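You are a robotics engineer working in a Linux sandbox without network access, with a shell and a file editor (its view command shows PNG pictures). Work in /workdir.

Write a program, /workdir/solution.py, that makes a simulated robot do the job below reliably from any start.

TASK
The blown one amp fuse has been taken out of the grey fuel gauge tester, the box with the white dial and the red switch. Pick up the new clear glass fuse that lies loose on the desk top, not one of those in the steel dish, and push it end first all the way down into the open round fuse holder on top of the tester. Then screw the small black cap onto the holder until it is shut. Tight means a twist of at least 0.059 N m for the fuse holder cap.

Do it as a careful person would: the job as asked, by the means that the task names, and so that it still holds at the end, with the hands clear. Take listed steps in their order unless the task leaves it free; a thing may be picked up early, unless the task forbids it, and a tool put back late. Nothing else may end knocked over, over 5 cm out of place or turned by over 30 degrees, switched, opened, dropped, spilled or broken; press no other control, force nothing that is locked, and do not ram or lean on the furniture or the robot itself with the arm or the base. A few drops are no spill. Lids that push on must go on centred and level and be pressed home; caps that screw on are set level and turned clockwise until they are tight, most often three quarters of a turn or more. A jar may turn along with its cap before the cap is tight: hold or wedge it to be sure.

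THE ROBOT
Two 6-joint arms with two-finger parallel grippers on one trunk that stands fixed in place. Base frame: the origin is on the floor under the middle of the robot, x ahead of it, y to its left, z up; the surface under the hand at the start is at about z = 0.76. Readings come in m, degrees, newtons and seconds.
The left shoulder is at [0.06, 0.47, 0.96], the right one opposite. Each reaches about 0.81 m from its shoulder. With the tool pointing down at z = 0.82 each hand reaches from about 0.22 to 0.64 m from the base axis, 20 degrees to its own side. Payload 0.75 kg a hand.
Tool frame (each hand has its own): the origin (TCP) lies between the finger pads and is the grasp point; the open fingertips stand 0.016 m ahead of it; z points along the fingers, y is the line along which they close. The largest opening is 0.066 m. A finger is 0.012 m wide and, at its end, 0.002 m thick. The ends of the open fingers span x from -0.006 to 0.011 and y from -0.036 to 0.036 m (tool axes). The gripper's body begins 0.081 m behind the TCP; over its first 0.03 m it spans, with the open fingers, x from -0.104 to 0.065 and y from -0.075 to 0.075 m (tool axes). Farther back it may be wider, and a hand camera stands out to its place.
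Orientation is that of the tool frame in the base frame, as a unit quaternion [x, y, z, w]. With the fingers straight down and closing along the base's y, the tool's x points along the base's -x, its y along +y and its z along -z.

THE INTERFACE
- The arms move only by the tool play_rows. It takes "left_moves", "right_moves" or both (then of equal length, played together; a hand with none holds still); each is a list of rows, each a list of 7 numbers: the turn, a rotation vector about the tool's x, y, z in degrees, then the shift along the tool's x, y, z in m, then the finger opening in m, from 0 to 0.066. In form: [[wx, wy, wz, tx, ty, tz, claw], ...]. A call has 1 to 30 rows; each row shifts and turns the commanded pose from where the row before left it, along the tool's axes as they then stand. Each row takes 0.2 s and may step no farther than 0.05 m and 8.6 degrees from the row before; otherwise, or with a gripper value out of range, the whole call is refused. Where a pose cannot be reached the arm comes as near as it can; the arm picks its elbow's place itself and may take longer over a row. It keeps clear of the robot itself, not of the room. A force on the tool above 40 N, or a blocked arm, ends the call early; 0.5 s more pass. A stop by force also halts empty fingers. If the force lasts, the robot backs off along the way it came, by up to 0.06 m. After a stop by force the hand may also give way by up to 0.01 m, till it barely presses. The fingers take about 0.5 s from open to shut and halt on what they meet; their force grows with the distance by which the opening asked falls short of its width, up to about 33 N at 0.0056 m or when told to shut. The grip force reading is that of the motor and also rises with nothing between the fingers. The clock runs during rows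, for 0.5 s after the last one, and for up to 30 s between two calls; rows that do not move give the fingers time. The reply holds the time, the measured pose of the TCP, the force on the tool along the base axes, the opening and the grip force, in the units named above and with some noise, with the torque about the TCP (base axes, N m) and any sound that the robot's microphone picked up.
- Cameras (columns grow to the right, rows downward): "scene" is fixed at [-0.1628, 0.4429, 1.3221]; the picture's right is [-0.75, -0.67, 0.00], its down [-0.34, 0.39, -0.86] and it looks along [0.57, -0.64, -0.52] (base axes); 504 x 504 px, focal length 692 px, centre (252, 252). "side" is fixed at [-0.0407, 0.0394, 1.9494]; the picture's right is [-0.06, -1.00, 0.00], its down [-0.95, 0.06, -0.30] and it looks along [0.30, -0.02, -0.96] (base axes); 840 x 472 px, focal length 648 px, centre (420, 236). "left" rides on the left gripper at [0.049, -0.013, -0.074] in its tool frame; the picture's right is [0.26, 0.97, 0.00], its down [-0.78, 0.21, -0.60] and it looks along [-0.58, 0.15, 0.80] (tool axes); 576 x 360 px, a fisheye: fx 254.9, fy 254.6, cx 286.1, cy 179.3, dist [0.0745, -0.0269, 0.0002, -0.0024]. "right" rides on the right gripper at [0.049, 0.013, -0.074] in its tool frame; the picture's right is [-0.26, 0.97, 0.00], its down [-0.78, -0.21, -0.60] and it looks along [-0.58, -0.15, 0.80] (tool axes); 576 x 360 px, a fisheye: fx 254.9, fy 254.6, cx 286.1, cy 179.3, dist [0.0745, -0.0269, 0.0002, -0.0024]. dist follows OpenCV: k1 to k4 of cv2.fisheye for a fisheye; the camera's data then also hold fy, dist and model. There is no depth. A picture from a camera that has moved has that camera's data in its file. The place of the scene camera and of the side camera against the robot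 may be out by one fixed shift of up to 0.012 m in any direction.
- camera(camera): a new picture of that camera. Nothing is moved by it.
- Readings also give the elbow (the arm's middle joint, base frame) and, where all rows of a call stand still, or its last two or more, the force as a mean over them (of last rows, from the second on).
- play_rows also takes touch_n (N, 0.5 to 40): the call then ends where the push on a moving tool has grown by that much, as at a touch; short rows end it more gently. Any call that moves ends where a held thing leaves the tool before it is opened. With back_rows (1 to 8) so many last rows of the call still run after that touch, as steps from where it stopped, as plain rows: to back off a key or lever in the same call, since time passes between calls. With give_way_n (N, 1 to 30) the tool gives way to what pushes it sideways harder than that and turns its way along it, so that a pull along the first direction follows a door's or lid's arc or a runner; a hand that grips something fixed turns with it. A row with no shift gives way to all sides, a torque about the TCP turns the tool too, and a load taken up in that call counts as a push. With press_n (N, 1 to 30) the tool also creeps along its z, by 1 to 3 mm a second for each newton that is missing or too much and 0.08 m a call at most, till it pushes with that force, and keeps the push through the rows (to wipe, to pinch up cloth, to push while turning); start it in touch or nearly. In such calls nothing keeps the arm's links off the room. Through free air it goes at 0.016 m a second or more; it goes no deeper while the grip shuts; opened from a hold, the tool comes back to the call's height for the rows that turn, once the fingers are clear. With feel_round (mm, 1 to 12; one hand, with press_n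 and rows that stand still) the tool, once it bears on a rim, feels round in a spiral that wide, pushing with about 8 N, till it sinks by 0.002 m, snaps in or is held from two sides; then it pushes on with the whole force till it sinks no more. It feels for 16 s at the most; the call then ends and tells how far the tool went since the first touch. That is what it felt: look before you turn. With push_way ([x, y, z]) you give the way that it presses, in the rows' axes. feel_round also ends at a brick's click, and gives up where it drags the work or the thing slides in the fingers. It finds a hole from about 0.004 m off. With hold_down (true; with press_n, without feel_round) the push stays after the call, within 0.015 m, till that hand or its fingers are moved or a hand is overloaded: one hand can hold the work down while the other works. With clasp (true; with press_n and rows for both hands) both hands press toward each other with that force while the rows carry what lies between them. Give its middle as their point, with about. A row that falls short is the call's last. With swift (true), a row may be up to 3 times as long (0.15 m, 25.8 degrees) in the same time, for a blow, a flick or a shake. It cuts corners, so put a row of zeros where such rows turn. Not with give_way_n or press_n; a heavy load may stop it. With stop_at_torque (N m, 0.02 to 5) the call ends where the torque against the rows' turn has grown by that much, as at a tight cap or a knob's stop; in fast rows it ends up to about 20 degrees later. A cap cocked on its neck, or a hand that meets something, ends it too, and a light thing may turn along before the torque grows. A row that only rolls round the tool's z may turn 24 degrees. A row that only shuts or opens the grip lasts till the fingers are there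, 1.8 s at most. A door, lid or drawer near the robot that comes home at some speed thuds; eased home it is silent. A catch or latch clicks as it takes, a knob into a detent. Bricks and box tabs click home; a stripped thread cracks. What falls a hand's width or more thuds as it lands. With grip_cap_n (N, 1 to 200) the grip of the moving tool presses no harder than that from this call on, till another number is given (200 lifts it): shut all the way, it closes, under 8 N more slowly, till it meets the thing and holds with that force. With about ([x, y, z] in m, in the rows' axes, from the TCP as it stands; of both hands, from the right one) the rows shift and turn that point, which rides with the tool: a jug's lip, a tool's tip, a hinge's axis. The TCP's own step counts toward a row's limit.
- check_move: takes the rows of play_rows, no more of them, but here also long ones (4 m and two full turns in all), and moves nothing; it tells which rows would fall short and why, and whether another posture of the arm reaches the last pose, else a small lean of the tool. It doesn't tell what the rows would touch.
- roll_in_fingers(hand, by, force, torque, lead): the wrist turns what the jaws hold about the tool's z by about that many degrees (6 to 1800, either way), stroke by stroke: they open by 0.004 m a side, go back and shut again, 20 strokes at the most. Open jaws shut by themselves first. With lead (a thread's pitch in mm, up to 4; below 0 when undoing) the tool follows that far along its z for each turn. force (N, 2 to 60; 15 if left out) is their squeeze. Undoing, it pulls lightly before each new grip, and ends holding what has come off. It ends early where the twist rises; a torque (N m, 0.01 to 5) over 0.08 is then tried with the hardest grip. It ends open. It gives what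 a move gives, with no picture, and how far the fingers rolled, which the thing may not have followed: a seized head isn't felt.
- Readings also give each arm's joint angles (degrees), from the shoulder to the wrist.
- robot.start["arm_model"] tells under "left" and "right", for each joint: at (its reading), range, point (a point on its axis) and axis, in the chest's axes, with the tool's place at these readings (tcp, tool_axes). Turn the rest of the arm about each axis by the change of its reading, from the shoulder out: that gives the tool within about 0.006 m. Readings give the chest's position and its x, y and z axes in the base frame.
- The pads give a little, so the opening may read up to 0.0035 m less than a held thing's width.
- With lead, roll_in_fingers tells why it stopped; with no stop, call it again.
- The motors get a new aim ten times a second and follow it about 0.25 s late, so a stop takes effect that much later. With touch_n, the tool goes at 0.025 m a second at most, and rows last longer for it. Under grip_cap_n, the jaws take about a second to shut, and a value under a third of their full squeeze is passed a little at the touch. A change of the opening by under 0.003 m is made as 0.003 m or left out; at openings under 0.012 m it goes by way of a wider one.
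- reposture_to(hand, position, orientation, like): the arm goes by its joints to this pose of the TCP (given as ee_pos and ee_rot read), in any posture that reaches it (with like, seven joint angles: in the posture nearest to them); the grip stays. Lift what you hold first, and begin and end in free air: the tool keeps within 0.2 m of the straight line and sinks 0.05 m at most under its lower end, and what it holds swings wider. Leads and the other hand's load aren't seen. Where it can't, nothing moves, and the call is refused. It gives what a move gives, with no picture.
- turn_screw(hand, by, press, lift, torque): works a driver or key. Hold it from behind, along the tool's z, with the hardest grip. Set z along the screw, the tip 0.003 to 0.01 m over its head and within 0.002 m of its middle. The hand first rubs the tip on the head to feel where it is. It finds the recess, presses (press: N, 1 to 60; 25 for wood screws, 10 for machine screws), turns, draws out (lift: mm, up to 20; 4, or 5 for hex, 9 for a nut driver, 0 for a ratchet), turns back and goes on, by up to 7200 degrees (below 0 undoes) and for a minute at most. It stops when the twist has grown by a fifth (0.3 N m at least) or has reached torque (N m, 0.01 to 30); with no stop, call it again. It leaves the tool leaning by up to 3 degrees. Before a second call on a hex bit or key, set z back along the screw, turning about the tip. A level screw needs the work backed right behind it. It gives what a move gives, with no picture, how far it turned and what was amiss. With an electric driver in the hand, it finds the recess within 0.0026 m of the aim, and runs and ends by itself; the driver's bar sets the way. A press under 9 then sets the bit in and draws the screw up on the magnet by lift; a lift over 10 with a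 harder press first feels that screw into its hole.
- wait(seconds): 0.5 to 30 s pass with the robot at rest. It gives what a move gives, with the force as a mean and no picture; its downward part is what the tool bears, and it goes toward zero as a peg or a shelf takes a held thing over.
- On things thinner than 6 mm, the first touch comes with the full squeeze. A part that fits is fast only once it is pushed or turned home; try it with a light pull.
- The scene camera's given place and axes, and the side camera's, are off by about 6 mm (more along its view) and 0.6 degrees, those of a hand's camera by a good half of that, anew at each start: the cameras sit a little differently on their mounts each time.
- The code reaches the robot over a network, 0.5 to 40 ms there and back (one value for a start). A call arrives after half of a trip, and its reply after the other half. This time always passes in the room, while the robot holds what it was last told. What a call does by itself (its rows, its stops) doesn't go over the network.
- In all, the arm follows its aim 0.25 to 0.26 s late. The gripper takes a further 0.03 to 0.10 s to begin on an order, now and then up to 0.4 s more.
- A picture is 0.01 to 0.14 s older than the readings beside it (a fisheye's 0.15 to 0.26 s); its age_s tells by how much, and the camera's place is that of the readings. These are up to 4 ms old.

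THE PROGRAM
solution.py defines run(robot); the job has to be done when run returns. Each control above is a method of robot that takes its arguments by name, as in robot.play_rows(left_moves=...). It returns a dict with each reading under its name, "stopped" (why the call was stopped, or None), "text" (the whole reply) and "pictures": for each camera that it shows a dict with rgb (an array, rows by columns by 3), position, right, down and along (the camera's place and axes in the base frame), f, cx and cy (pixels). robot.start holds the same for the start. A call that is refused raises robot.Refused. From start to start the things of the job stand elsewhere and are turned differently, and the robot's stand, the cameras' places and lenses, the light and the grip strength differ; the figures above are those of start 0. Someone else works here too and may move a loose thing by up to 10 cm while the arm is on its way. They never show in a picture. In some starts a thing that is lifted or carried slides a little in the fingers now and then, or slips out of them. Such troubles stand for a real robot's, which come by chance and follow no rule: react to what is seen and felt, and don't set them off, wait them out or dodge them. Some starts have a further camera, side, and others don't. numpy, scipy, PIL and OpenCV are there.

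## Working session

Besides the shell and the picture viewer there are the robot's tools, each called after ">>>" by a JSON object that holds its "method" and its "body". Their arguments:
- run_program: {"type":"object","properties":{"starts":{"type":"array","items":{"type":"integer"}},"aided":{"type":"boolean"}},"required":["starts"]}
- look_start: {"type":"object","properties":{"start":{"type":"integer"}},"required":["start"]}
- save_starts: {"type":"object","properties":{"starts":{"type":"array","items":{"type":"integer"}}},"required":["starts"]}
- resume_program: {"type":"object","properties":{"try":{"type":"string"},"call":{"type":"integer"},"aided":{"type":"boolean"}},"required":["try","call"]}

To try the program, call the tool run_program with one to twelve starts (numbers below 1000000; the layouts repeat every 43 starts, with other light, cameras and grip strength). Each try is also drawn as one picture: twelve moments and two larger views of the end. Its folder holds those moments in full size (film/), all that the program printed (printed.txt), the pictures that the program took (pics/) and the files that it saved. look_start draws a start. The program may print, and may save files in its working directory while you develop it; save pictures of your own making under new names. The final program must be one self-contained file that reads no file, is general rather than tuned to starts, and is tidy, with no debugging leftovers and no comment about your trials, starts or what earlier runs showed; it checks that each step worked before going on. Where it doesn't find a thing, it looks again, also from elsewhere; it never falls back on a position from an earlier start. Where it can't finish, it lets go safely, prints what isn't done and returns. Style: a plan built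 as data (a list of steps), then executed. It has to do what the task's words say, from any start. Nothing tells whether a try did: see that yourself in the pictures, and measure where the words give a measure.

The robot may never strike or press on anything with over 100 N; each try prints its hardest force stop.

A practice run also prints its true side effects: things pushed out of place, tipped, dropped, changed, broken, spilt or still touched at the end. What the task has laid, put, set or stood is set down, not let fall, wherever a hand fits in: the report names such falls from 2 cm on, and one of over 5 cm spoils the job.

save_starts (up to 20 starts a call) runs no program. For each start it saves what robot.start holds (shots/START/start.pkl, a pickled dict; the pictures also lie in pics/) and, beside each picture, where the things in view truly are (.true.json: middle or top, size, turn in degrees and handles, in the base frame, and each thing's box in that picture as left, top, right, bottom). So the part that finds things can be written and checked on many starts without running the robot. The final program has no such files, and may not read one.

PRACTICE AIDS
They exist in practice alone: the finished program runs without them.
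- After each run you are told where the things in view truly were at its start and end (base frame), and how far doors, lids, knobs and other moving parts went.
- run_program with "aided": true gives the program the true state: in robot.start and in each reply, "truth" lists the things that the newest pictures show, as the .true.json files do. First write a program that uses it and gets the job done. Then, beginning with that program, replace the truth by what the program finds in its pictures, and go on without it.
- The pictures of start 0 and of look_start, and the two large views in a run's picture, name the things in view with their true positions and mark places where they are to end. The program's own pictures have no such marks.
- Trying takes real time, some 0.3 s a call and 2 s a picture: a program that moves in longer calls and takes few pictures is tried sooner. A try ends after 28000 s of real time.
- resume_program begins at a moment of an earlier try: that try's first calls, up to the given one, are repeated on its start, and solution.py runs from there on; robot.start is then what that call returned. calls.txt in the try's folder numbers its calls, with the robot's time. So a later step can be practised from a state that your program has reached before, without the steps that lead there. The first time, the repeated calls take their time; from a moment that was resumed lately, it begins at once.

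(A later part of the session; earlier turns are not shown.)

View /workdir/view/a.png

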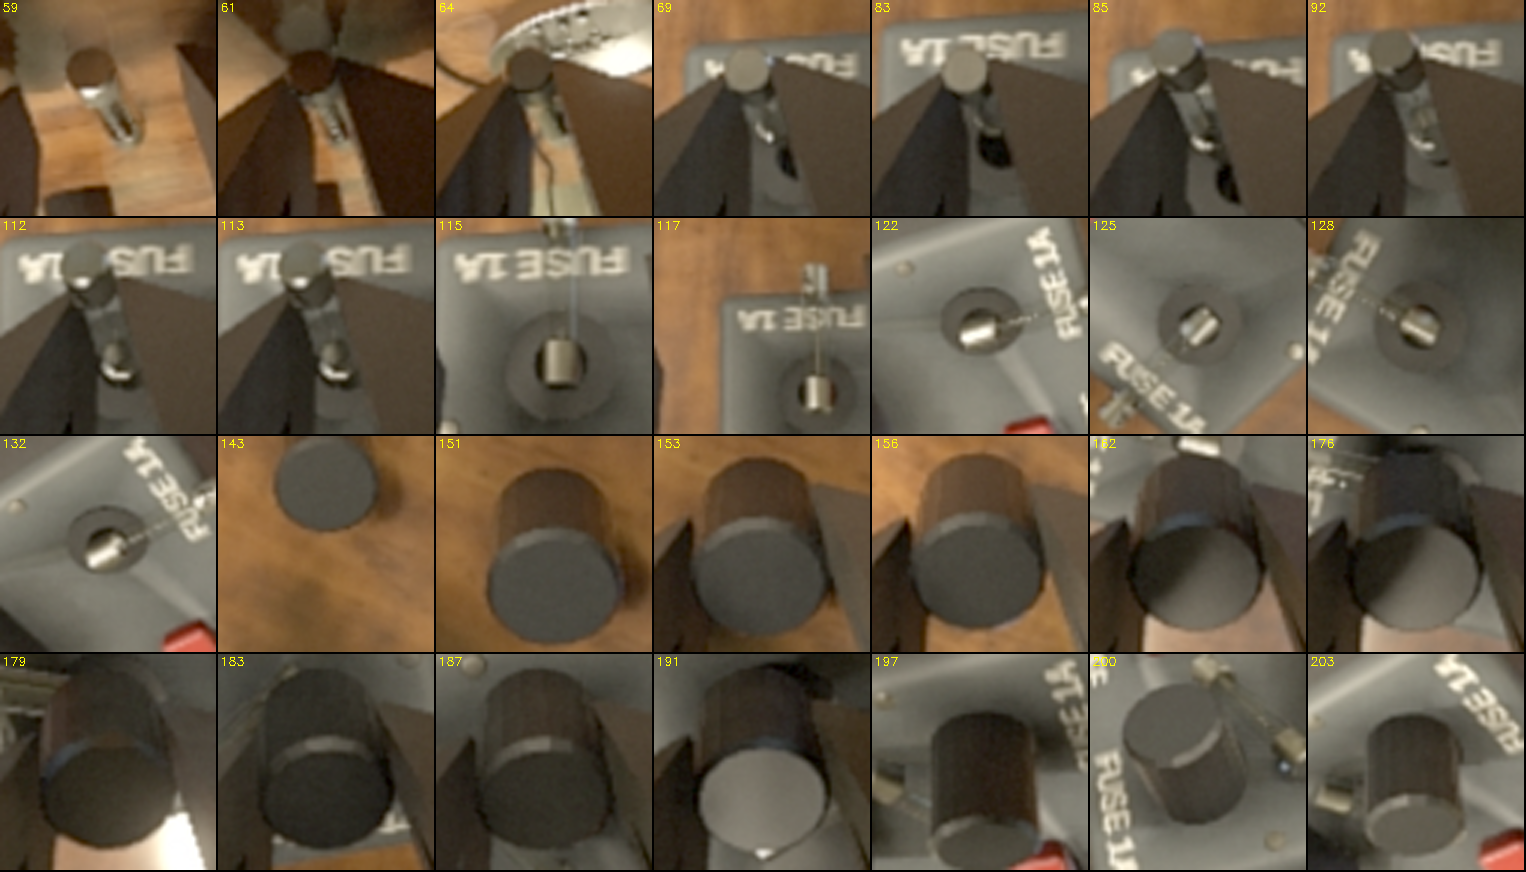

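```bash
cd /workdir && ls -la . parts dev runs && wc -l parts/* && cat parts/10_geometry.py parts/20_views.py
```

```text
.:
total 88
drwxr-xr-x 10 agent agent  4096 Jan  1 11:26 .
drwxr-xr-x 22 root  root   4096 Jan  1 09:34 ..
drwxr-xr-x  2 agent agent  4096 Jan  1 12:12 __pycache__
drwxr-xr-x  2 agent agent  4096 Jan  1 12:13 dev
drwxr-xr-x  2 agent agent  4096 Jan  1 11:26 parts
drwxr-xr-x  2 agent agent  4096 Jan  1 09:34 pics
drwxr-xr-x 12 agent agent  4096 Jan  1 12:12 runs
drwxr-xr-x 32 agent agent  4096 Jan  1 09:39 shots
-rw-r--r--  1 agent agent 41781 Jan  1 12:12 solution.py
drwxr-xr-x  3 agent agent  4096 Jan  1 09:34 start0
-rw-r--r--  1 agent agent   200 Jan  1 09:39 tools_truth.py
drwxr-xr-x  2 agent agent  4096 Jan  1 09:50 view

dev:
total 600588
drwxr-xr-x  2 agent agent      4096 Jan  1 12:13 .
drwxr-xr-x 10 agent agent      4096 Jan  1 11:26 ..
-rw-r--r--  1 agent agent       997 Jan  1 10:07 CAL.pkl
-rw-r--r--  1 agent agent 180513605 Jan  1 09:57 E.pkl
-rw-r--r--  1 agent agent 180688737 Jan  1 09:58 E2.pkl
-rw-r--r--  1 agent agent 180519208 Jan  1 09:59 E3.pkl
-rw-r--r--  1 agent agent      2638 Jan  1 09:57 ba.py
-rw-r--r--  1 agent agent      4176 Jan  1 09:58 ba2.py
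-rw-r--r--  1 agent agent      2150 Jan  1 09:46 base0.py
-rw-r--r--  1 agent agent      3792 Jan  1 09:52 base1.py
-rwxr-xr-x  1 agent agent       166 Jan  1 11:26 build.sh
-rw-r--r--  1 agent agent      1552 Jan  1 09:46 e1.py
-rw-r--r--  1 agent agent      1332 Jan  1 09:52 e2.py
-rw-r--r--  1 agent agent      1506 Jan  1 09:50 geo.py
-rw-r--r--  1 agent agent      1567 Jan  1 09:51 kin.py
-rw-r--r--  1 agent agent      2169 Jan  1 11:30 lib.py
-rw-r--r--  1 agent agent      1035 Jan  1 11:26 logger.py
-rw-r--r--  1 agent agent  73082664 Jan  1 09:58 mean.pkl
-rw-r--r--  1 agent agent      1096 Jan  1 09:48 sheet.py
-rw-r--r--  1 agent agent       670 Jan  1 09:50 t1.py
-rw-r--r--  1 agent agent       578 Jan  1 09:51 t2.py
-rw-r--r--  1 agent agent      2335 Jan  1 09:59 t3.py
-rw-r--r--  1 agent agent      2663 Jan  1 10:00 t4.py
-rw-r--r--  1 agent agent       741 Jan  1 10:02 t5.py
-rw-r--r--  1 agent agent      1926 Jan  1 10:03 t6.py
-rw-r--r--  1 agent agent       622 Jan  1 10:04 t7.py
-rw-r--r--  1 agent agent      2574 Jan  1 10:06 t8.py
-rw-r--r--  1 agent agent       394 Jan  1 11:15 u1.py
-rw-r--r--  1 agent agent       188 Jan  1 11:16 u2.py
-rw-r--r--  1 agent agent       725 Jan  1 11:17 u3.py
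-rw-r--r--  1 agent agent       825 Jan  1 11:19 u4.py
-rw-r--r--  1 agent agent       445 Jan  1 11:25 u5.py
-rw-r--r--  1 agent agent       365 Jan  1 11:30 u6.py
-rw-r--r--  1 agent agent       590 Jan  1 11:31 u7.py
-rw-r--r--  1 agent agent       319 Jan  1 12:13 u8.py
-rw-r--r--  1 agent agent       453 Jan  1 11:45 u9.py
-rw-r--r--  1 agent agent      1070 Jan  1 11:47 v1.py
-rw-r--r--  1 agent agent      1029 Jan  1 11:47 v2.py
-rw-r--r--  1 agent agent       469 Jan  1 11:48 v3.py
-rw-r--r--  1 agent agent      2771 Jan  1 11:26 x1.py
-rw-r--r--  1 agent agent      4501 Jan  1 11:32 x2.py
-rw-r--r--  1 agent agent      4338 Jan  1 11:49 x3.py
-rw-r--r--  1 agent agent      1935 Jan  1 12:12 x4.py
-rw-r--r--  1 agent agent      1032 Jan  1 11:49 xc.py

parts:
total 60
drwxr-xr-x  2 agent agent 4096 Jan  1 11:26 .
drwxr-xr-x 10 agent agent 4096 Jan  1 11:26 ..
-rw-r--r--  1 agent agent 6114 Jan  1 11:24 10_geometry.py
-rw-r--r--  1 agent agent 4566 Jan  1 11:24 20_views.py
-rw-r--r--  1 agent agent 7534 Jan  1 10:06 30_panel.py
-rw-r--r--  1 agent agent 4292 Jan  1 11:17 40_finders.py
-rw-r--r--  1 agent agent 9968 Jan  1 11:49 50_arm.py
-rw-r--r--  1 agent agent 6337 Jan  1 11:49 60_bench.py

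runs:
total 48
drwxr-xr-x 12 agent agent 4096 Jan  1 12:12 .
drwxr-xr-x 10 agent agent 4096 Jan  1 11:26 ..
drwxr-xr-x  3 agent agent 4096 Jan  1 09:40 003_start26
drwxr-xr-x  4 agent agent 4096 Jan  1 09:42 004_start0
drwxr-xr-x  4 agent agent 4096 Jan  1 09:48 005_start0
drwxr-xr-x  4 agent agent 4096 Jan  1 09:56 006_start11
drwxr-xr-x  4 agent agent 4096 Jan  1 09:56 006_start2
drwxr-xr-x  4 agent agent 4096 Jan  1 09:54 006_start7
drwxr-xr-x  4 agent agent 4096 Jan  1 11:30 007_start2
drwxr-xr-x  4 agent agent 4096 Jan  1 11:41 008_start2
drwxr-xr-x  4 agent agent 4096 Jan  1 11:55 009_start2
drwxr-xr-x  4 agent agent 4096 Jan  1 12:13 010_start2
  159 parts/10_geometry.py
   85 parts/20_views.py
  117 parts/30_panel.py
   71 parts/40_finders.py
  195 parts/50_arm.py
  124 parts/60_bench.py
  751 total
"""Puts the new fuse into the fuel gauge tester and screws the holder's cap on.

Each arm first calibrates itself on the tester's printed panel, because the motor readings are degrees off.
Fuse and cap are then measured with the hand cameras, and are passed from arm to arm by way of the desk
where one arm cannot reach both them and the holder. Lengths are in metres, angles in radians.
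"""
from itertools import product

import cv2
import numpy as np
from scipy.optimize import minimize
from scipy.spatial.transform import Rotation

MM = 0.001
DEG = np.pi / 180
UP = np.array([0.0, 0.0, 1.0])
HANDS = ("left", "right")

DESK_Z = 0.76
PANEL_Z = DESK_Z + 0.05
FUSE_LENGTH, FUSE_RADIUS, FUSE_END = 32 * MM, 3.2 * MM, 6 * MM
CAP_HEIGHT, CAP_RADIUS = 20 * MM, 8.5 * MM
SAFE_Z = DESK_Z + 0.11
WIDE_OPEN = 0.066


class Setback(Exception):
    """A step did not work out, but may be tried again."""


class Failure(Exception):
    """The job cannot be finished."""


# ---------------------------------------------------------------- geometry

def turn(vector):
    return cv2.Rodrigues(np.asarray(vector, float))[0]


def turn_between(start, end):
    """Rotation vector, in base axes, that takes one orientation to another."""
    return Rotation.from_matrix(end @ start.T).as_rotvec()


def about_y(angle):
    c, s = np.cos(angle), np.sin(angle)
    return np.array([[c, 0, s], [0, 1, 0], [-s, 0, c]])


def about_z(angle):
    c, s = np.cos(angle), np.sin(angle)
    return np.array([[c, -s, 0], [s, c, 0], [0, 0, 1]])


def heading(yaw):
    return np.array([np.cos(yaw), np.sin(yaw), 0.0])


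def bearing(vector):
    return np.arctan2(vector[1], vector[0])


def wrapped(angle):
    return (angle + np.pi) % (2 * np.pi) - np.pi


def flat(vector):
    return np.hypot(vector[..., 0], vector[..., 1])


def at_height(point, z):
    return np.array([point[0], point[1], z])


def tool_axes(yaw, lean=0.0):
    """Fingers down, the camera looking toward yaw; a positive lean points the fingers that way too."""
    return about_z(yaw) @ about_y(np.pi - lean)


def level_grid(centre, half_x, half_y, step):
    """Points of a level rectangle, as rows (along y) by columns (along x)."""
    nx, ny = round(half_x / step), round(half_y / step)
    x, y = np.meshgrid(np.arange(-nx, nx + 1) * step, np.arange(-ny, ny + 1) * step)
    return np.stack([x, y, np.zeros_like(x)], -1) + centre


def fit(errors, spread, start=None, rounds=8):
    """Robust least squares. Errors come as rows in units of their noise; spread is the parameters' own doubt."""
    x = np.zeros(len(spread)) if start is None else np.array(start, float)
    for _ in range(rounds):
        e = errors(x)
        size = np.linalg.norm(e, axis=-1, keepdims=True)
        weight = (1 + (size / max(2, 2 * np.median(size) if size.size else 0)) ** 2) ** -0.5
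        slopes = np.array([((errors(x + 1e-6 * unit) - e) * weight).ravel() * 1e6 for unit in np.eye(len(x))])
        change = np.linalg.solve(slopes @ slopes.T + np.diag(spread ** -2.0), slopes @ (e * weight).ravel() + x / spread ** 2)
        x -= change
        if np.abs(change).max() < 2e-5:
            break
    return x


# ---------------------------------------------------------------- the arms' kinematics

class Kinematics:
    """Waist, shoulder, elbow and a three-joint wrist, with the angles of the left arm mirrored."""

    UPPER_ARM = np.array([0.05955, 0.0, 0.3])
    FOREARM, HAND = 0.3, 0.1997
    USED = [0, 1, 3, 4, 5, 6]

    def __init__(self, hand, start):
        model = start["arm_model"][hand]
        self.sense = np.array([1, 1, 1, 1, 1, 1] if hand == "right" else [-1, 1, 1, -1, 1, -1])
        self.shoulder = np.array(start["chest position"]).round(3) + model["point"][1]
        self.limits = np.sort(np.array(model["range"])[self.USED] * self.sense[:, None]) * DEG

    def from_reading(self, angles):
        return np.array(angles)[self.USED] * self.sense * DEG

    def to_reading(self, joints):
        return np.insert(joints * self.sense / DEG, 2, 0.0).tolist()

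    def links(self, q):
        """Elbow, wrist, and the axes of the forearm and of the tool."""
        upper = about_z(q[0]) @ about_y(q[1])
        fore = upper @ about_y(q[2])
        elbow = self.shoulder + upper @ self.UPPER_ARM
        return elbow, elbow + fore[:, 2] * self.FOREARM, fore, fore @ about_z(q[3]) @ about_y(q[4]) @ about_z(q[5])

    def pose(self, q):
        _, wrist, _, axes = self.links(q)
        return wrist + axes[:, 2] * self.HAND, axes

    def levers(self, q):
        """Lever arms of the hand's weight about elbow, forearm and wrist, which the links sag with."""
        elbow, wrist, fore, axes = self.links(q)
        weight = wrist + 0.08 * axes[:, 2] - 0.015 * axes[:, 0]
        pitch = fore @ heading(q[3] + np.pi / 2)
        return np.array([(weight - point) @ [axis[1], -axis[0], 0]
                         for point, axis in ((elbow, fore[:, 1]), (wrist, fore[:, 2]), (wrist, pitch))])

    def joints(self, position, axes, near=None, stretch=False):
        """The posture with the elbow up for a pose of the tool. Beyond reach: None, or the arm stretched toward it."""
        wrist = position - axes[:, 2] * self.HAND - self.shoulder
        upper, crank = np.linalg.norm(self.UPPER_ARM), np.arctan2(self.UPPER_ARM[0], self.UPPER_ARM[2])
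        cosine = (wrist @ wrist - upper ** 2 - self.FOREARM ** 2) / (2 * upper * self.FOREARM)
        if abs(cosine) > 1 and not stretch:
            return None
        cosine = np.clip(cosine, -1, 1)
        bend, waist = np.arccos(cosine), bearing(wrist)
        lift = np.arctan2(flat(wrist), wrist[2]) - np.arctan2(self.FOREARM * np.sin(bend), upper + self.FOREARM * cosine)
        m = (about_z(waist) @ about_y(lift + bend)).T @ axes
        postures = [np.array([waist, lift - crank, bend + crank, np.arctan2(s * m[1, 2], s * m[0, 2]),
                              s * np.arccos(np.clip(m[2, 2], -1, 1)), np.arctan2(s * m[2, 1], -s * m[2, 0])])
                    for s in (1, -1)]
        return postures[0] if near is None else min(postures, key=lambda q: np.abs(q - near).sum())


# ---------------------------------------------------------------- pictures

class View:
    """A picture and where it was taken from."""

    def __init__(self, picture):
        self.rgb = np.asarray(picture["rgb"], np.float32)
        self.focal = np.array([picture["f"], picture.get("fy", picture["f"])])
        self.centre = np.array([picture["cx"], picture["cy"]])
        self.fisheye = np.array(picture["dist"]) if picture.get("model") == "fisheye" else None
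        self.position = np.array(picture["position"], float)
        self.axes = Rotation.from_matrix(np.array([picture[k] for k in ("right", "down", "along")]).T).as_matrix()
        self.clear = np.ones(self.rgb.shape[:2], np.uint8)
        if self.fisheye is not None:
            rows, columns = np.indices(self.clear.shape)
            self.clear[np.hypot(columns - self.centre[0], rows - self.centre[1]) > 1.08 * self.focal[0]] = 0

    def project(self, local):
        """Pixels of points that are given in the camera's own axes."""
        if self.fisheye is None:
            return self.centre + self.focal * local[..., :2] / np.maximum(local[..., 2:], 1e-6)
        radius = flat(local)[..., None] + 1e-12
        angle = np.minimum(np.arctan2(radius, local[..., 2:]), 1.5)
        bent = angle * np.polyval(np.r_[self.fisheye[::-1], 1], angle ** 2)
        return self.centre + self.focal * local[..., :2] * bent / radius

    def pixels(self, points):
        return self.project((points - self.position) @ self.axes)

    def sample(self, points, image=None):
        """Colours at a grid of points in the room, and which of them the picture shows."""
        where = np.clip(self.pixels(points), -9, 9999).astype(np.float32)
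        colours = cv2.remap(self.rgb if image is None else image, where, None, cv2.INTER_LINEAR,
                            borderMode=cv2.BORDER_REPLICATE)
        return colours, cv2.remap(self.clear, where, None, cv2.INTER_NEAREST) > 0

    def outline(self, points):
        """The convex outline of a body in the picture."""
        return cv2.convexHull(np.clip(self.pixels(points), -3000, 3000).astype(np.float32))[:, 0]

    def hide(self, points, margin=4):
        """Marks the part of the picture that a convex body covers."""
        outline = self.outline(points).round().astype(np.int32)
        cv2.fillConvexPoly(self.clear, outline, 0)
        cv2.polylines(self.clear, [outline], True, 0, 2 * margin)

    def contrast(self, points):
        """How strong an edge runs along the visible outline of a convex body."""
        ring = self.outline(points)
        ring = np.r_[ring, ring[:1]]
        run = np.r_[0, np.cumsum(flat(np.diff(ring, axis=0)))]
        ring = np.stack([np.interp(np.linspace(0, run[-1], 120, endpoint=False), run, c) for c in ring.T], -1)
        along = np.roll(ring, 1, 0) - np.roll(ring, -1, 0)
        across = along[:, ::-1] * [1, -1] / flat(along)[:, None]
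        where = np.array([ring + across, ring - across], np.float32)
        sides = np.log(cv2.remap(self.rgb, where, None, cv2.INTER_LINEAR) + 12)
        shown = cv2.remap(self.clear, where, None, cv2.INTER_NEAREST).all(0)
        return np.tanh(np.linalg.norm(sides[0] - sides[1], axis=-1)[shown] / 0.6).sum() / max(shown.sum(), 20)

    def settle(self, body, reach, step):
        """Slides a body, a function of two offsets, to where its outline fits best: contrast and offsets."""
        offsets = np.zeros(2)
        for half, stride in ((reach, step), (step, step / 4)):
            grid = level_grid(0, half, half, stride)[..., :2] + offsets
            scores = np.array([[self.contrast(body(cell)) for cell in row] for row in grid])
            offsets = grid[np.unravel_index(np.argmax(scores), scores.shape)]
        return scores.max(), offsets


def blurred(image, sigma):
    return cv2.GaussianBlur(image, (0, 0), sigma)


def summit(scores):
    """Height of a score map's peak and its offset (x, y) from the middle, between the cells."""
    y, x = np.unravel_index(np.argmax(scores), scores.shape)
    if not (0 < y < scores.shape[0] - 1 and 0 < x < scores.shape[1] - 1):
        return -1.0, np.zeros(2)
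    m = scores[y - 1:y + 2, x - 1:x + 2].astype(float)
    mixed = (m[2, 2] + m[0, 0] - m[2, 0] - m[0, 2]) / 4
    bend = -np.array([[m[1, 2] + m[1, 0] - 2 * m[1, 1], mixed], [mixed, m[2, 1] + m[0, 1] - 2 * m[1, 1]]])
    shift = np.linalg.lstsq(bend, [(m[1, 2] - m[1, 0]) / 2, (m[2, 1] - m[0, 1]) / 2], rcond=None)[0]
    return m[1, 1], np.array([x, y]) - (np.array(scores.shape[::-1]) - 1) / 2 + np.clip(shift, -1, 1)
```

```bash
cd /workdir && cat parts/30_panel.py parts/40_finders.py
```

```text
# ---------------------------------------------------------------- the tester

class Panel:
    """A drawing of the tester's top. Its table is in mm from the fuse holder, with x away from the dial."""

    STEP = 0.25 * MM
    MIDDLE = np.array([-51.0, 18.0, 0.0]) * MM
    GLYPHS = {"F": "00 06 46,03 33", "E": "40 00 06 46,03 43", "L": "06 00 40", "U": "06 01 10 30 41 46",
              "S": "01 10 30 41 42 04 05 16 36 45", "N": "00 06 40 46", "O": "01 05 16 36 45 41 30 10 01",
              "D": "00 06 26 44 42 20 00", "R": "00 06 36 45 44 33 03,23 40", "A": "00 26 40,12 32",
              "1": "05 26 20,00 40", "2": "05 16 36 45 44 00 40", "/": "00 46"}
    # text, grey, bottom and top, left and right of each letter
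    LABELS = [("FUSE1A", 215, (-18.8, -15.0), (-9.7, -7.0, -5.8, -2.7, -1.4, 2.0, 3.4, 6.3, 9.4, 12.1, 13.0, 16.6)),
              ("ONOFF", 215, (-18.5, -14.8), (-54.8, -51.1, -49.7, -46.5, -41.1, -37.5, -36.1, -32.6, -32.0, -29.0)),
              ("SENDER", 215, (46.3, 49.8),
               (-49.7, -46.8, -45.5, -42.7, -41.4, -38.7, -37.2, -34.0, -32.7, -29.9, -28.6, -25.7)),
              ("FUEL", 70, (-1.4, 1.8), (-96.5, -94.3, -93.1, -90.4, -89.0, -86.7, -85.0, -83.1)),
              ("1/2", 70, (26.5, 29.5), (-92.6, -90.8, -89.8, -89.3, -88.3, -86.5)),
              ("F", 50, (19.0, 23.6), (-76.9, -73.7)),
              ("E", 50, (19.2, 23.6), (-105.4, -102.1))]
    DISCS = [((-89.6, 18.8), 31, 60), ((-89.6, 18.8), 28, 210), ((-90, 9.3), 2.9, 50), ((-40.8, 24.2), 3, 35),
             ((0, 0), 9, 50), ((0, 0), 4.2, 20)]
    TICKS = [(-89.5, 34.2, -89.4, 38.1), (-78.8, 32.0, -77.3, 35.4), (-70.4, 25.1, -67.4, 27.6),
             (-100.0, 32.0, -101.5, 35.5), (-90.0, 9.3, -111.5, 28.0)]
    # x, y, z, half width and half height of the marks that are tracked
    MARKS = np.array([(-6.5, -17, 0, 5.5, 4.5), (2.5, -17, 0, 5, 4.5), (13, -17, 0, 5.5, 4.5), (-50.5, -16.5, 0, 6.5, 4.5),
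                      (-35, -16.5, 0, 8, 4.5), (-45.5, 48, 0, 7, 4.5), (-32, 48, 0, 7, 4.5), (-90, 0, 0.2, 9, 4),
                      (-89.5, 28, 0.2, 5.5, 4), (-75.5, 21.5, 0.2, 4, 4.5), (-89.5, 36, 0.2, 3, 4),
                      (-78, 33.5, 0.2, 3.5, 4), (-100.75, 33.5, 0.2, 3.5, 4), (-90, 9.25, 2, 4.5, 4.5)]) * MM

    def __init__(self):
        self.corner = level_grid(self.MIDDLE, 0.095, 0.095, self.STEP)[0, 0, :2]
        self.image = np.full((761, 761, 3), (135, 80, 40), np.uint8)
        cv2.rectangle(self.image, *self.cells((-124.5, -23), (22.5, 59.5)), (85, 85, 80), -1, cv2.LINE_AA, 4)
        cv2.rectangle(self.image, *self.cells((-21.5, 29.5), (7.5, 50)), (25, 25, 25), -1, cv2.LINE_AA, 4)
        cv2.rectangle(self.image, *self.cells((-50.7, -6.4), (-30.5, 6.2)), (170, 40, 30), -1, cv2.LINE_AA, 4)
        for middle, radius, grey in self.DISCS:
            cv2.circle(self.image, *self.cells(middle), round(16 * radius * MM / self.STEP), (grey,) * 3, -1, cv2.LINE_AA, 4)
        for tick in self.TICKS:
            self.stroke([tick[:2], tick[2:]], 50)
        for text, grey, (bottom, top), edges in self.LABELS:
            for letter, left, right in zip(text, edges[::2], edges[1::2]):
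                for line in self.GLYPHS[letter].split(","):
                    self.stroke([(left + (right - left) * int(x) / 4, bottom + (top - bottom) * int(y) / 6)
                                 for x, y in line.split()], grey)
        self.image = self.image.astype(np.float32)
        soft = blurred(self.image[..., 1], 2.0)
        self.patches = [self.sample(level_grid(m[:3], m[3], m[4], self.STEP), soft) for m in self.MARKS]

    def cells(self, *points):
        return [tuple(int(v) for v in np.round(16 * (np.array(p) * MM - self.corner) / self.STEP)) for p in points]

    def stroke(self, points, grey):
        cv2.polylines(self.image, [np.array(self.cells(*points), np.int32)], False, (grey,) * 3, 2, cv2.LINE_AA, 4)

    def sample(self, points, image):
        return cv2.remap(image, ((points[..., :2] - self.corner) / self.STEP).astype(np.float32), None,
                         cv2.INTER_LINEAR, borderMode=cv2.BORDER_REPLICATE)

    @staticmethod
    def pattern(colours, shown, step):
        """Local contrast of brightness and of redness, which hardly depends on the light."""
        logs = np.log(colours + 15)
        both = np.dstack([logs[..., 1], 1.5 * (logs[..., 0] - logs[..., 1])])
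        weight = shown[..., None].astype(np.float32)
        around = blurred(both * weight, 0.008 / step) / (blurred(weight, 0.008 / step)[..., None] + 1e-3)
        return np.clip(both - around, -0.5, 0.5) * weight

    def search(self, view, middle, reach, yaws, step):
        """The best match of the whole panel with its middle near a point: score, holder's place and yaw."""
        colours, shown = view.sample(level_grid(at_height(middle, PANEL_Z), reach + 0.086, reach + 0.086, step / 2))
        colours, shown = blurred(colours, 0.8)[::2, ::2], shown[::2, ::2]
        seen, drawing = self.pattern(colours, shown, step), blurred(self.image, 0.5 * step / self.STEP)
        energy, offsets, best = (seen ** 2).sum(-1), level_grid(0, 0.086, 0.086, step), (0.0, None, None)
        for yaw in yaws:
            local = offsets @ about_z(yaw)
            inside = ((np.abs(local[..., 0]) < 0.075) & (np.abs(local[..., 1]) < 0.042)).astype(np.float32)
            wanted = self.pattern(self.sample(local + self.MIDDLE, drawing), inside > 0, step)
            power = (wanted ** 2).sum()
            score, offset = summit(cv2.matchTemplate(seen, wanted, cv2.TM_CCORR)
                                   / np.sqrt(power * (cv2.matchTemplate(energy, inside, cv2.TM_CCORR) + 0.1 * power)))
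            if score > best[0]:
                best = score, at_height(middle, PANEL_Z) + np.r_[offset * step, 0] - about_z(yaw) @ self.MIDDLE, yaw
        return best

    def match(self, view, holder, axes, slack):
        """The marks that are found within slack of where they should be: their panel points and pixels."""
        green, points, pixels = np.ascontiguousarray(view.rgb[..., 1]), [], []
        for mark, patch in zip(self.MARKS, self.patches):
            window, shown = view.sample(level_grid(mark[:3], mark[3] + slack, mark[4] + slack, self.STEP) @ axes.T + holder, green)
            score, offset = summit(cv2.matchTemplate(window, patch, cv2.TM_CCOEFF_NORMED))
            x, y = np.round(offset + slack / self.STEP).astype(int)
            if score > 0.68 and shown[y:y + patch.shape[0], x:x + patch.shape[1]].all():
                points.append(mark[:3])
                pixels.append(view.pixels(axes @ (mark[:3] + np.r_[offset * self.STEP, 0]) + holder))
        return np.reshape(points, (-1, 3)), np.reshape(pixels, (-1, 2))

    def follow(self, view, holder, yaw, doubt):
        """Locks onto the marks from a rough guess. Returns the holder's place, the panel's axes, points and pixels."""
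        spread = np.r_[[doubt] * 3, [4 * doubt] * 3]

        def placed(x):
            axes = turn(x[3:]) @ about_z(yaw)
            return holder + x[:3] + (about_z(yaw) - axes) @ self.MIDDLE, axes

        def errors(x):
            place, axes = placed(x)
            return view.pixels(points @ axes.T + place) - pixels

        x = np.zeros(6)
        for slack, noise in ((4 * MM, 1.0), (2 * MM, 0.4), (1 * MM, 0.2)):
            points, pixels = self.match(view, *placed(x), slack)
            x = fit(lambda x: errors(x) / noise, spread, x)
        good = flat(errors(x)) < 0.7
        return *placed(x), points[good], pixels[good]


# ---------------------------------------------------------------- fuse and cap

def cylinder(middle, axis, radius, length):
    """Points on the two rims of a cylinder."""
    across = np.cross(axis, np.eye(3)[np.argmin(np.abs(axis))])
    across /= np.linalg.norm(across)
    angles = np.arange(32)[:, None] * np.pi / 16
    rim = radius * (np.cos(angles) * across + np.sin(angles) * np.cross(axis, across))
    return middle + np.r_[rim - axis * length / 2, rim + axis * length / 2]


def unlike_wood(view, points, step, span):
    """How grey (0 to 1) and how dark each point of a level grid is against the wood within a span round it."""
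    colours, shown = view.sample(points)
    logs = np.log(colours + 6)
    maps = np.dstack([logs[..., 0] - logs[..., 2] + 0.5, logs[..., 0] - 2, logs[..., 0]])
    usual = cv2.medianBlur(np.clip(maps * 70, 0, 255).astype(np.uint8), round(span / step) // 2 * 2 + 1) / 70
    warmth = usual[..., 0] - 0.5
    grey = (usual[..., 0] - maps[..., 0]) / np.maximum(warmth, 0.45)
    return grey.astype(np.float32), (usual[..., 1] - maps[..., 1]).astype(np.float32), warmth, shown


def peaks(scores, least, apart, most=4):
    """Row and column of the highest cells of a map that lie some cells apart."""
    scores, found = scores.copy(), []
    while len(found) < most and scores.max() > least:
        y, x = np.unravel_index(np.argmax(scores), scores.shape)
        found.append((y, x))
        cv2.circle(scores, (int(x), int(y)), round(apart), 0, -1)
    return found


def spot_fuses(view, middle, reach, step):
    """Pairs of metal ends with bare wood all round, best first: score, middle and direction."""
    points = level_grid(at_height(middle, DESK_Z + FUSE_RADIUS), reach + 0.03, reach + 0.03, step)
    grey, dark, warmth, shown = unlike_wood(view, points, step, 0.021)
    metal = blurred(grey * (shown & (warmth > 0.2)), 1.6 * MM / step)
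    clutter = np.where(shown, np.abs(blurred(grey, MM / step)) + 0.2 * np.abs(dark) + (warmth < 0.2), 0.15).astype(np.float32)
    offsets, half = level_grid(0, 0.028, 0.028, step), (FUSE_LENGTH - FUSE_END) / 2
    yaws, scores = np.arange(0, 180, 7.5) * DEG, []
    for yaw in yaws:
        along = heading(yaw)
        ends = [cv2.warpAffine(metal, np.c_[np.eye(2), side * half / step * along[:2]], metal.shape[::-1]) for side in (1, -1)]
        gap = flat(offsets - np.clip(offsets @ along, -half, half)[..., None] * along)
        ring = ((gap > 8 * MM) & (gap < 14 * MM)).astype(np.float32)
        scores.append(np.minimum(*ends) - 2 * np.sqrt(np.abs(cv2.filter2D(clutter ** 2, -1, ring / ring.sum()))))
    best, which = np.max(scores, 0), np.argmax(scores, 0)
    return [(best[cell], points[cell], heading(yaws[which[cell]])) for cell in peaks(best, 0.02, 0.02 / step)]


def spot_caps(view, middle, reach, step):
    """Dark or grey patches of the cap's size with bare wood all round, best first: score and middle."""
    points = level_grid(at_height(middle, DESK_Z + CAP_HEIGHT / 2), reach + 0.04, reach + 0.04, step)
    grey, dark, warmth, shown = unlike_wood(view, points, step, 0.055)
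    black = np.clip(np.maximum(grey, dark), 0, 1) * shown
    clutter = np.where(shown, np.maximum(black, (warmth < 0.1) & (view.sample(points)[0][..., 0] < 200)), 0.3).astype(np.float32)
    body = np.zeros((2 * round(0.06 / step) + 1,) * 2, np.float32)
    found = []
    for cell in peaks(blurred(black, 4 * MM / step) - 1.5 * blurred(clutter, 20 * MM / step), 0.2, 0.02 / step, 8):
        rims = cylinder(points[cell], UP, CAP_RADIUS, CAP_HEIGHT) - view.position
        shade = rims * (points[cell] - view.position)[2] / rims[:, 2:] + view.position - points[cell]
        corners = cv2.convexHull((shade[:, :2] / step + len(body) // 2).round().astype(np.int32))
        inside = cv2.fillConvexPoly(0 * body, corners, 1)
        gap = cv2.distanceTransform((inside == 0).astype(np.uint8), cv2.DIST_L2, 3) * step
        ring = ((gap > 2 * MM) & (gap < 10 * MM)).astype(np.float32)
        scores = cv2.filter2D(black, -1, inside / inside.sum()) - 2 * cv2.filter2D(clutter, -1, ring / ring.sum())
        scores[flat(points - points[cell]) > 0.01] = 0
        found += [(scores[best], points[best]) for best in peaks(scores, 0.15, 1, 1)]
    return sorted(found, key=lambda item: -item[0])
```

```bash
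cd /workdir && cat parts/50_arm.py
```

```text
# ---------------------------------------------------------------- an arm

def edges(corners):
    """The corners of a convex body and points on the lines between them."""
    return np.unique([a + share * (b - a) for a, b in product(corners, corners) for share in (0, 0.25, 0.5)], axis=0)


FINGER = np.array([[8.6, 0, 16], [-1.8, 0, 16], [8.6, 2, 16], [-1.8, 2, 16], [19, 33, -40], [-15, 33, -40],
                   [20, 0, -66], [-16, 0, -66], [20, 36, -66], [-16, 36, -66]]) * MM
FINGER_SKIN = edges(FINGER)[edges(FINGER)[:, 2] > -0.045]
# the faces of the fingers' rail, the camera and the bracket opposite it
HAND_SKIN = np.concatenate([level_grid(np.array([x, 0, z]), half_x, half_y, 15).reshape(-1, 3) * MM
                            for x, z, half_x, half_y in ((0, -81, 30, 75), (50, -68, 15, 30), (-74, -81, 30, 30), (-130, -120, 0, 30))])


def fingers(points, opening):
    return [(points + [0, opening / 2, 0]) * [1, side, 1] for side in (1, -1)]


def hand_skin(position, axes, opening):
    return np.concatenate([HAND_SKIN, *fingers(FINGER_SKIN, opening)]) @ axes.T + position


class Arm:
    """Moves one arm. Poses are true ones: the readings corrected by what the calibration has found."""

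    # doubt about the joints' zeros, the links' sag, and the camera's turn and shift on its mount
    SPREAD = np.r_[np.array([1.5, 0.8, 1, 2.5, 2, 2.5]) * DEG, 0.03, 0.06, 0.06, [0.3 * DEG] * 3, [3 * MM] * 3]
    NOTICEABLE = np.array([0.04, 0.08, 0.15, 0.25, 0.25, 0.5]) * DEG

    def __init__(self, robot, hand):
        self.robot, self.hand = robot, hand
        self.model = Kinematics(hand, robot.start)
        self.faults = np.zeros(len(self.SPREAD))
        self.note(robot.start)
        self.aim, self.wound, self.claw = self.joints, np.zeros(6), min(self.opening, WIDE_OPEN)
        view, (position, axes) = View(robot.start["pictures"][hand]), self.model.pose(self.joints)
        self.mount = (view.position - position) @ axes, axes.T @ view.axes

    def note(self, reply):
        self.reply = reply
        self.opening = reply[self.hand + "_opening"]
        coarse = self.model.from_reading(reply[self.hand + "_joint angles"])
        fine = self.model.joints(np.array(reply[self.hand + "_ee_pos"]),
                                 Rotation.from_quat(reply[self.hand + "_ee_rot"]).as_matrix(), coarse)
        self.joints = coarse if fine is None else coarse + np.clip(fine - coarse, -0.001, 0.001)

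    def bend(self, joints, faults):
        return faults[:6] + np.r_[0, 0, faults[6:9] * self.model.levers(joints), 0]

    def pose(self, joints=None):
        joints = self.joints if joints is None else joints
        return self.model.pose(joints + self.bend(joints, self.faults))

    def posture(self, position, axes, near=None, stretch=False):
        """Readings at which the tool truly has a pose."""
        joints = self.model.joints(position, axes, near, stretch)
        return None if joints is None else joints - self.bend(joints, self.faults)

    def ease(self, joints):
        """How far a posture stays from the joints' stops, a stretched elbow and a straight wrist."""
        if joints is None:
            return -1.0
        stops = np.minimum(joints - self.model.limits[:, 0], self.model.limits[:, 1] - joints)
        return min(stops.min(), joints[2] - 18 * DEG, abs(joints[4]) - 8 * DEG)

    def camera(self, joints, faults):
        position, axes = self.model.pose(joints + self.bend(joints, faults))
        return position + axes @ (self.mount[0] + faults[12:]), axes @ turn(faults[9:12]) @ self.mount[1]

    def look(self):
        view = View(self.robot.camera(camera=self.hand)["pictures"][self.hand])
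        view.position, view.axes = self.camera(self.joints, self.faults)
        position, axes = self.pose()
        for finger in fingers(FINGER, self.opening):
            view.hide(finger @ axes.T + position, 2)
        return view

    def play(self, rows, **options):
        rows = [[*map(float, row), float(self.claw)] for row in rows]
        for first in range(0, len(rows), 30):
            self.note(self.robot.play_rows(**{self.hand + "_moves": rows[first:first + 30]}, **options))
            if self.reply["stopped"]:
                self.aim = self.joints
                return False
        return True

    def follow(self, postures, **options):
        """Plays a row for each posture; tells whether all of them ran."""
        poses = [self.model.pose(joints) for joints in [self.aim, *postures]]
        lag, self.aim = self.aim - self.joints, postures[-1]
        ran = self.play([np.r_[turn_between(a, b) @ a / DEG, (q - p) @ a] for (p, a), (q, b) in zip(poses, poses[1:])], **options)
        self.wound = np.clip(self.wound + self.aim - self.joints - lag, -self.slack(), self.slack()) * ran
        return ran

    def slack(self):
        """Half of the least angle by which a joint's aim must go back before friction lets the joint follow."""
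        reach = flat(self.model.links(self.joints)[1] - self.model.shoulder)
        return np.array([0.12, 0.25 + 1.9 * reach, 0.45, 0.15, 0.15, 0.15]) * DEG

    def sweep(self, route, stride=0.025, **options):
        """Follows a route of postures, a function of 0 to 1, in rows of about equal length."""
        shares = np.linspace(0, 1, 61)
        postures = np.array([route(share) for share in shares])
        poses = [self.model.pose(joints) for joints in postures]
        cost = np.cumsum([0] + [max(np.linalg.norm(q - p) / stride, np.linalg.norm(turn_between(a, b)) / (7 * DEG),
                                    np.abs(change).max() / (9 * DEG), 1e-6)
                                for (p, a), (q, b), change in zip(poses, poses[1:], np.diff(postures, axis=0))])
        steps = np.interp(np.linspace(0, cost[-1], int(cost[-1]) + 2)[1:], cost, shares)
        return self.follow([route(share) for share in steps], **options)

    def headroom(self, joints):
        return hand_skin(*self.pose(joints), self.claw)[:, 2].min()

    def travel(self, goal, load=0.0):
        """Goes to a posture by the joints, in an arc that keeps the hand and what hangs from it over the tester."""
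        start = self.aim
        least = min(self.headroom(start), self.headroom(goal), SAFE_Z + load) - 2 * MM
        for arc in np.arange(0, 40, 2) * DEG:
            def route(share):
                return start + (goal - start) * share - [0, arc * 4 * share * (1 - share), 0, 0, 0, 0]
            if all(self.headroom(route(share)) > least for share in np.linspace(0.05, 0.95, 19)):
                break
        if not self.sweep(route):
            raise Setback(f"the {self.hand} arm was stopped on its way: {self.reply['stopped']}")
        self.rest()

    def glide(self, position, axes, stride=0.006, gain=1.0, settled=False):
        """Moves straight toward a pose, after taking up the slack of the joints that turn round."""
        start, (now, turned) = self.joints, self.pose()
        twist = turn_between(turned, axes)

        def change(share):
            return self.posture(now + share * (position - now), turn(share * twist) @ turned, start, True) - start

        whole = gain * change(1)
        if settled:
            whole[1] = max(whole[1], 0)
        base = self.aim + (np.sign(whole) * self.slack() - self.wound) * (np.abs(whole) > self.NOTICEABLE)
        rows = int(max(np.linalg.norm(position - now) / stride, np.linalg.norm(twist) / (5 * DEG))) + 1
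        postures = [base + gain * change(row / rows) for row in range(rows)] if rows > 1 else []
        if not self.follow(postures + [base + whole]):
            raise Setback(f"the {self.hand} hand was stopped: {self.reply['stopped']}")

    def lift(self, height):
        position, axes = self.pose()
        self.glide(position + height * UP, axes, 0.008)

    def hover(self, position, axes):
        """Comes to a pose from above, to a millimetre or two."""
        if self.pose()[0][2] < position[2]:
            self.glide(position + 0.012 * UP, axes)
        self.glide(position + 4 * MM * UP, axes, 0.008)
        for _ in range(4):
            if np.linalg.norm(position - self.pose()[0]) > 1.5 * MM:
                self.glide(position, axes, settled=True)

    def lower(self, position, axes, gate, within=0.5 * MM, patience=5 * MM):
        """Feels down a plumb line to a pose, and passes the height gate only well on the line.

        Returns False if the hand comes to bear on something before; it is then eased off again.
        """
        level, pushed, waited, eased = self.pose()[0][2], 0.0, 0, self.aim
        for _ in range(80):
            now = self.pose()[0]
            if now[2] < position[2] + 0.5 * MM:
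                return True
            above = now[2] - gate
            ready = above < 0 or waited > 7 or flat(position - now) < within + 0.12 * max(0, above - 2 * MM)
            drop = min(max(1.2 * MM, 0.3 * above), 4 * MM) if above > -3 * MM else 2 * MM
            drop, waited = (drop, 0) if ready else (0.0, waited + 1)
            level = now[2] - drop if ready else min(level, now[2] + MM)
            share = 1.0 if above > 0 else 0.25
            self.glide(at_height(now + share * (position - now), level), axes, settled=True)
            sunk = now[2] - self.pose()[0][2]
            pushed = max(0.0, min(pushed + drop - sunk, patience * (2 if sunk < 0.4 * MM else 0.5)))
            if sunk > 0.4 * MM:
                eased = self.aim
            if pushed > patience and above < 3 * MM:
                self.follow([eased])
                return False
        raise Setback(f"the {self.hand} hand does not come down")

    def rest(self):
        self.note(self.robot.wait(seconds=0.5))

    def grip(self, opening, **options):
        self.claw = opening
        self.play(np.zeros((2, 6)), **options)

    def park(self):
        waist = self.aim[0] / 2
        self.travel(self.model.joints(self.model.shoulder + 0.22 * heading(waist) + 0.12 * UP, tool_axes(waist)))
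```

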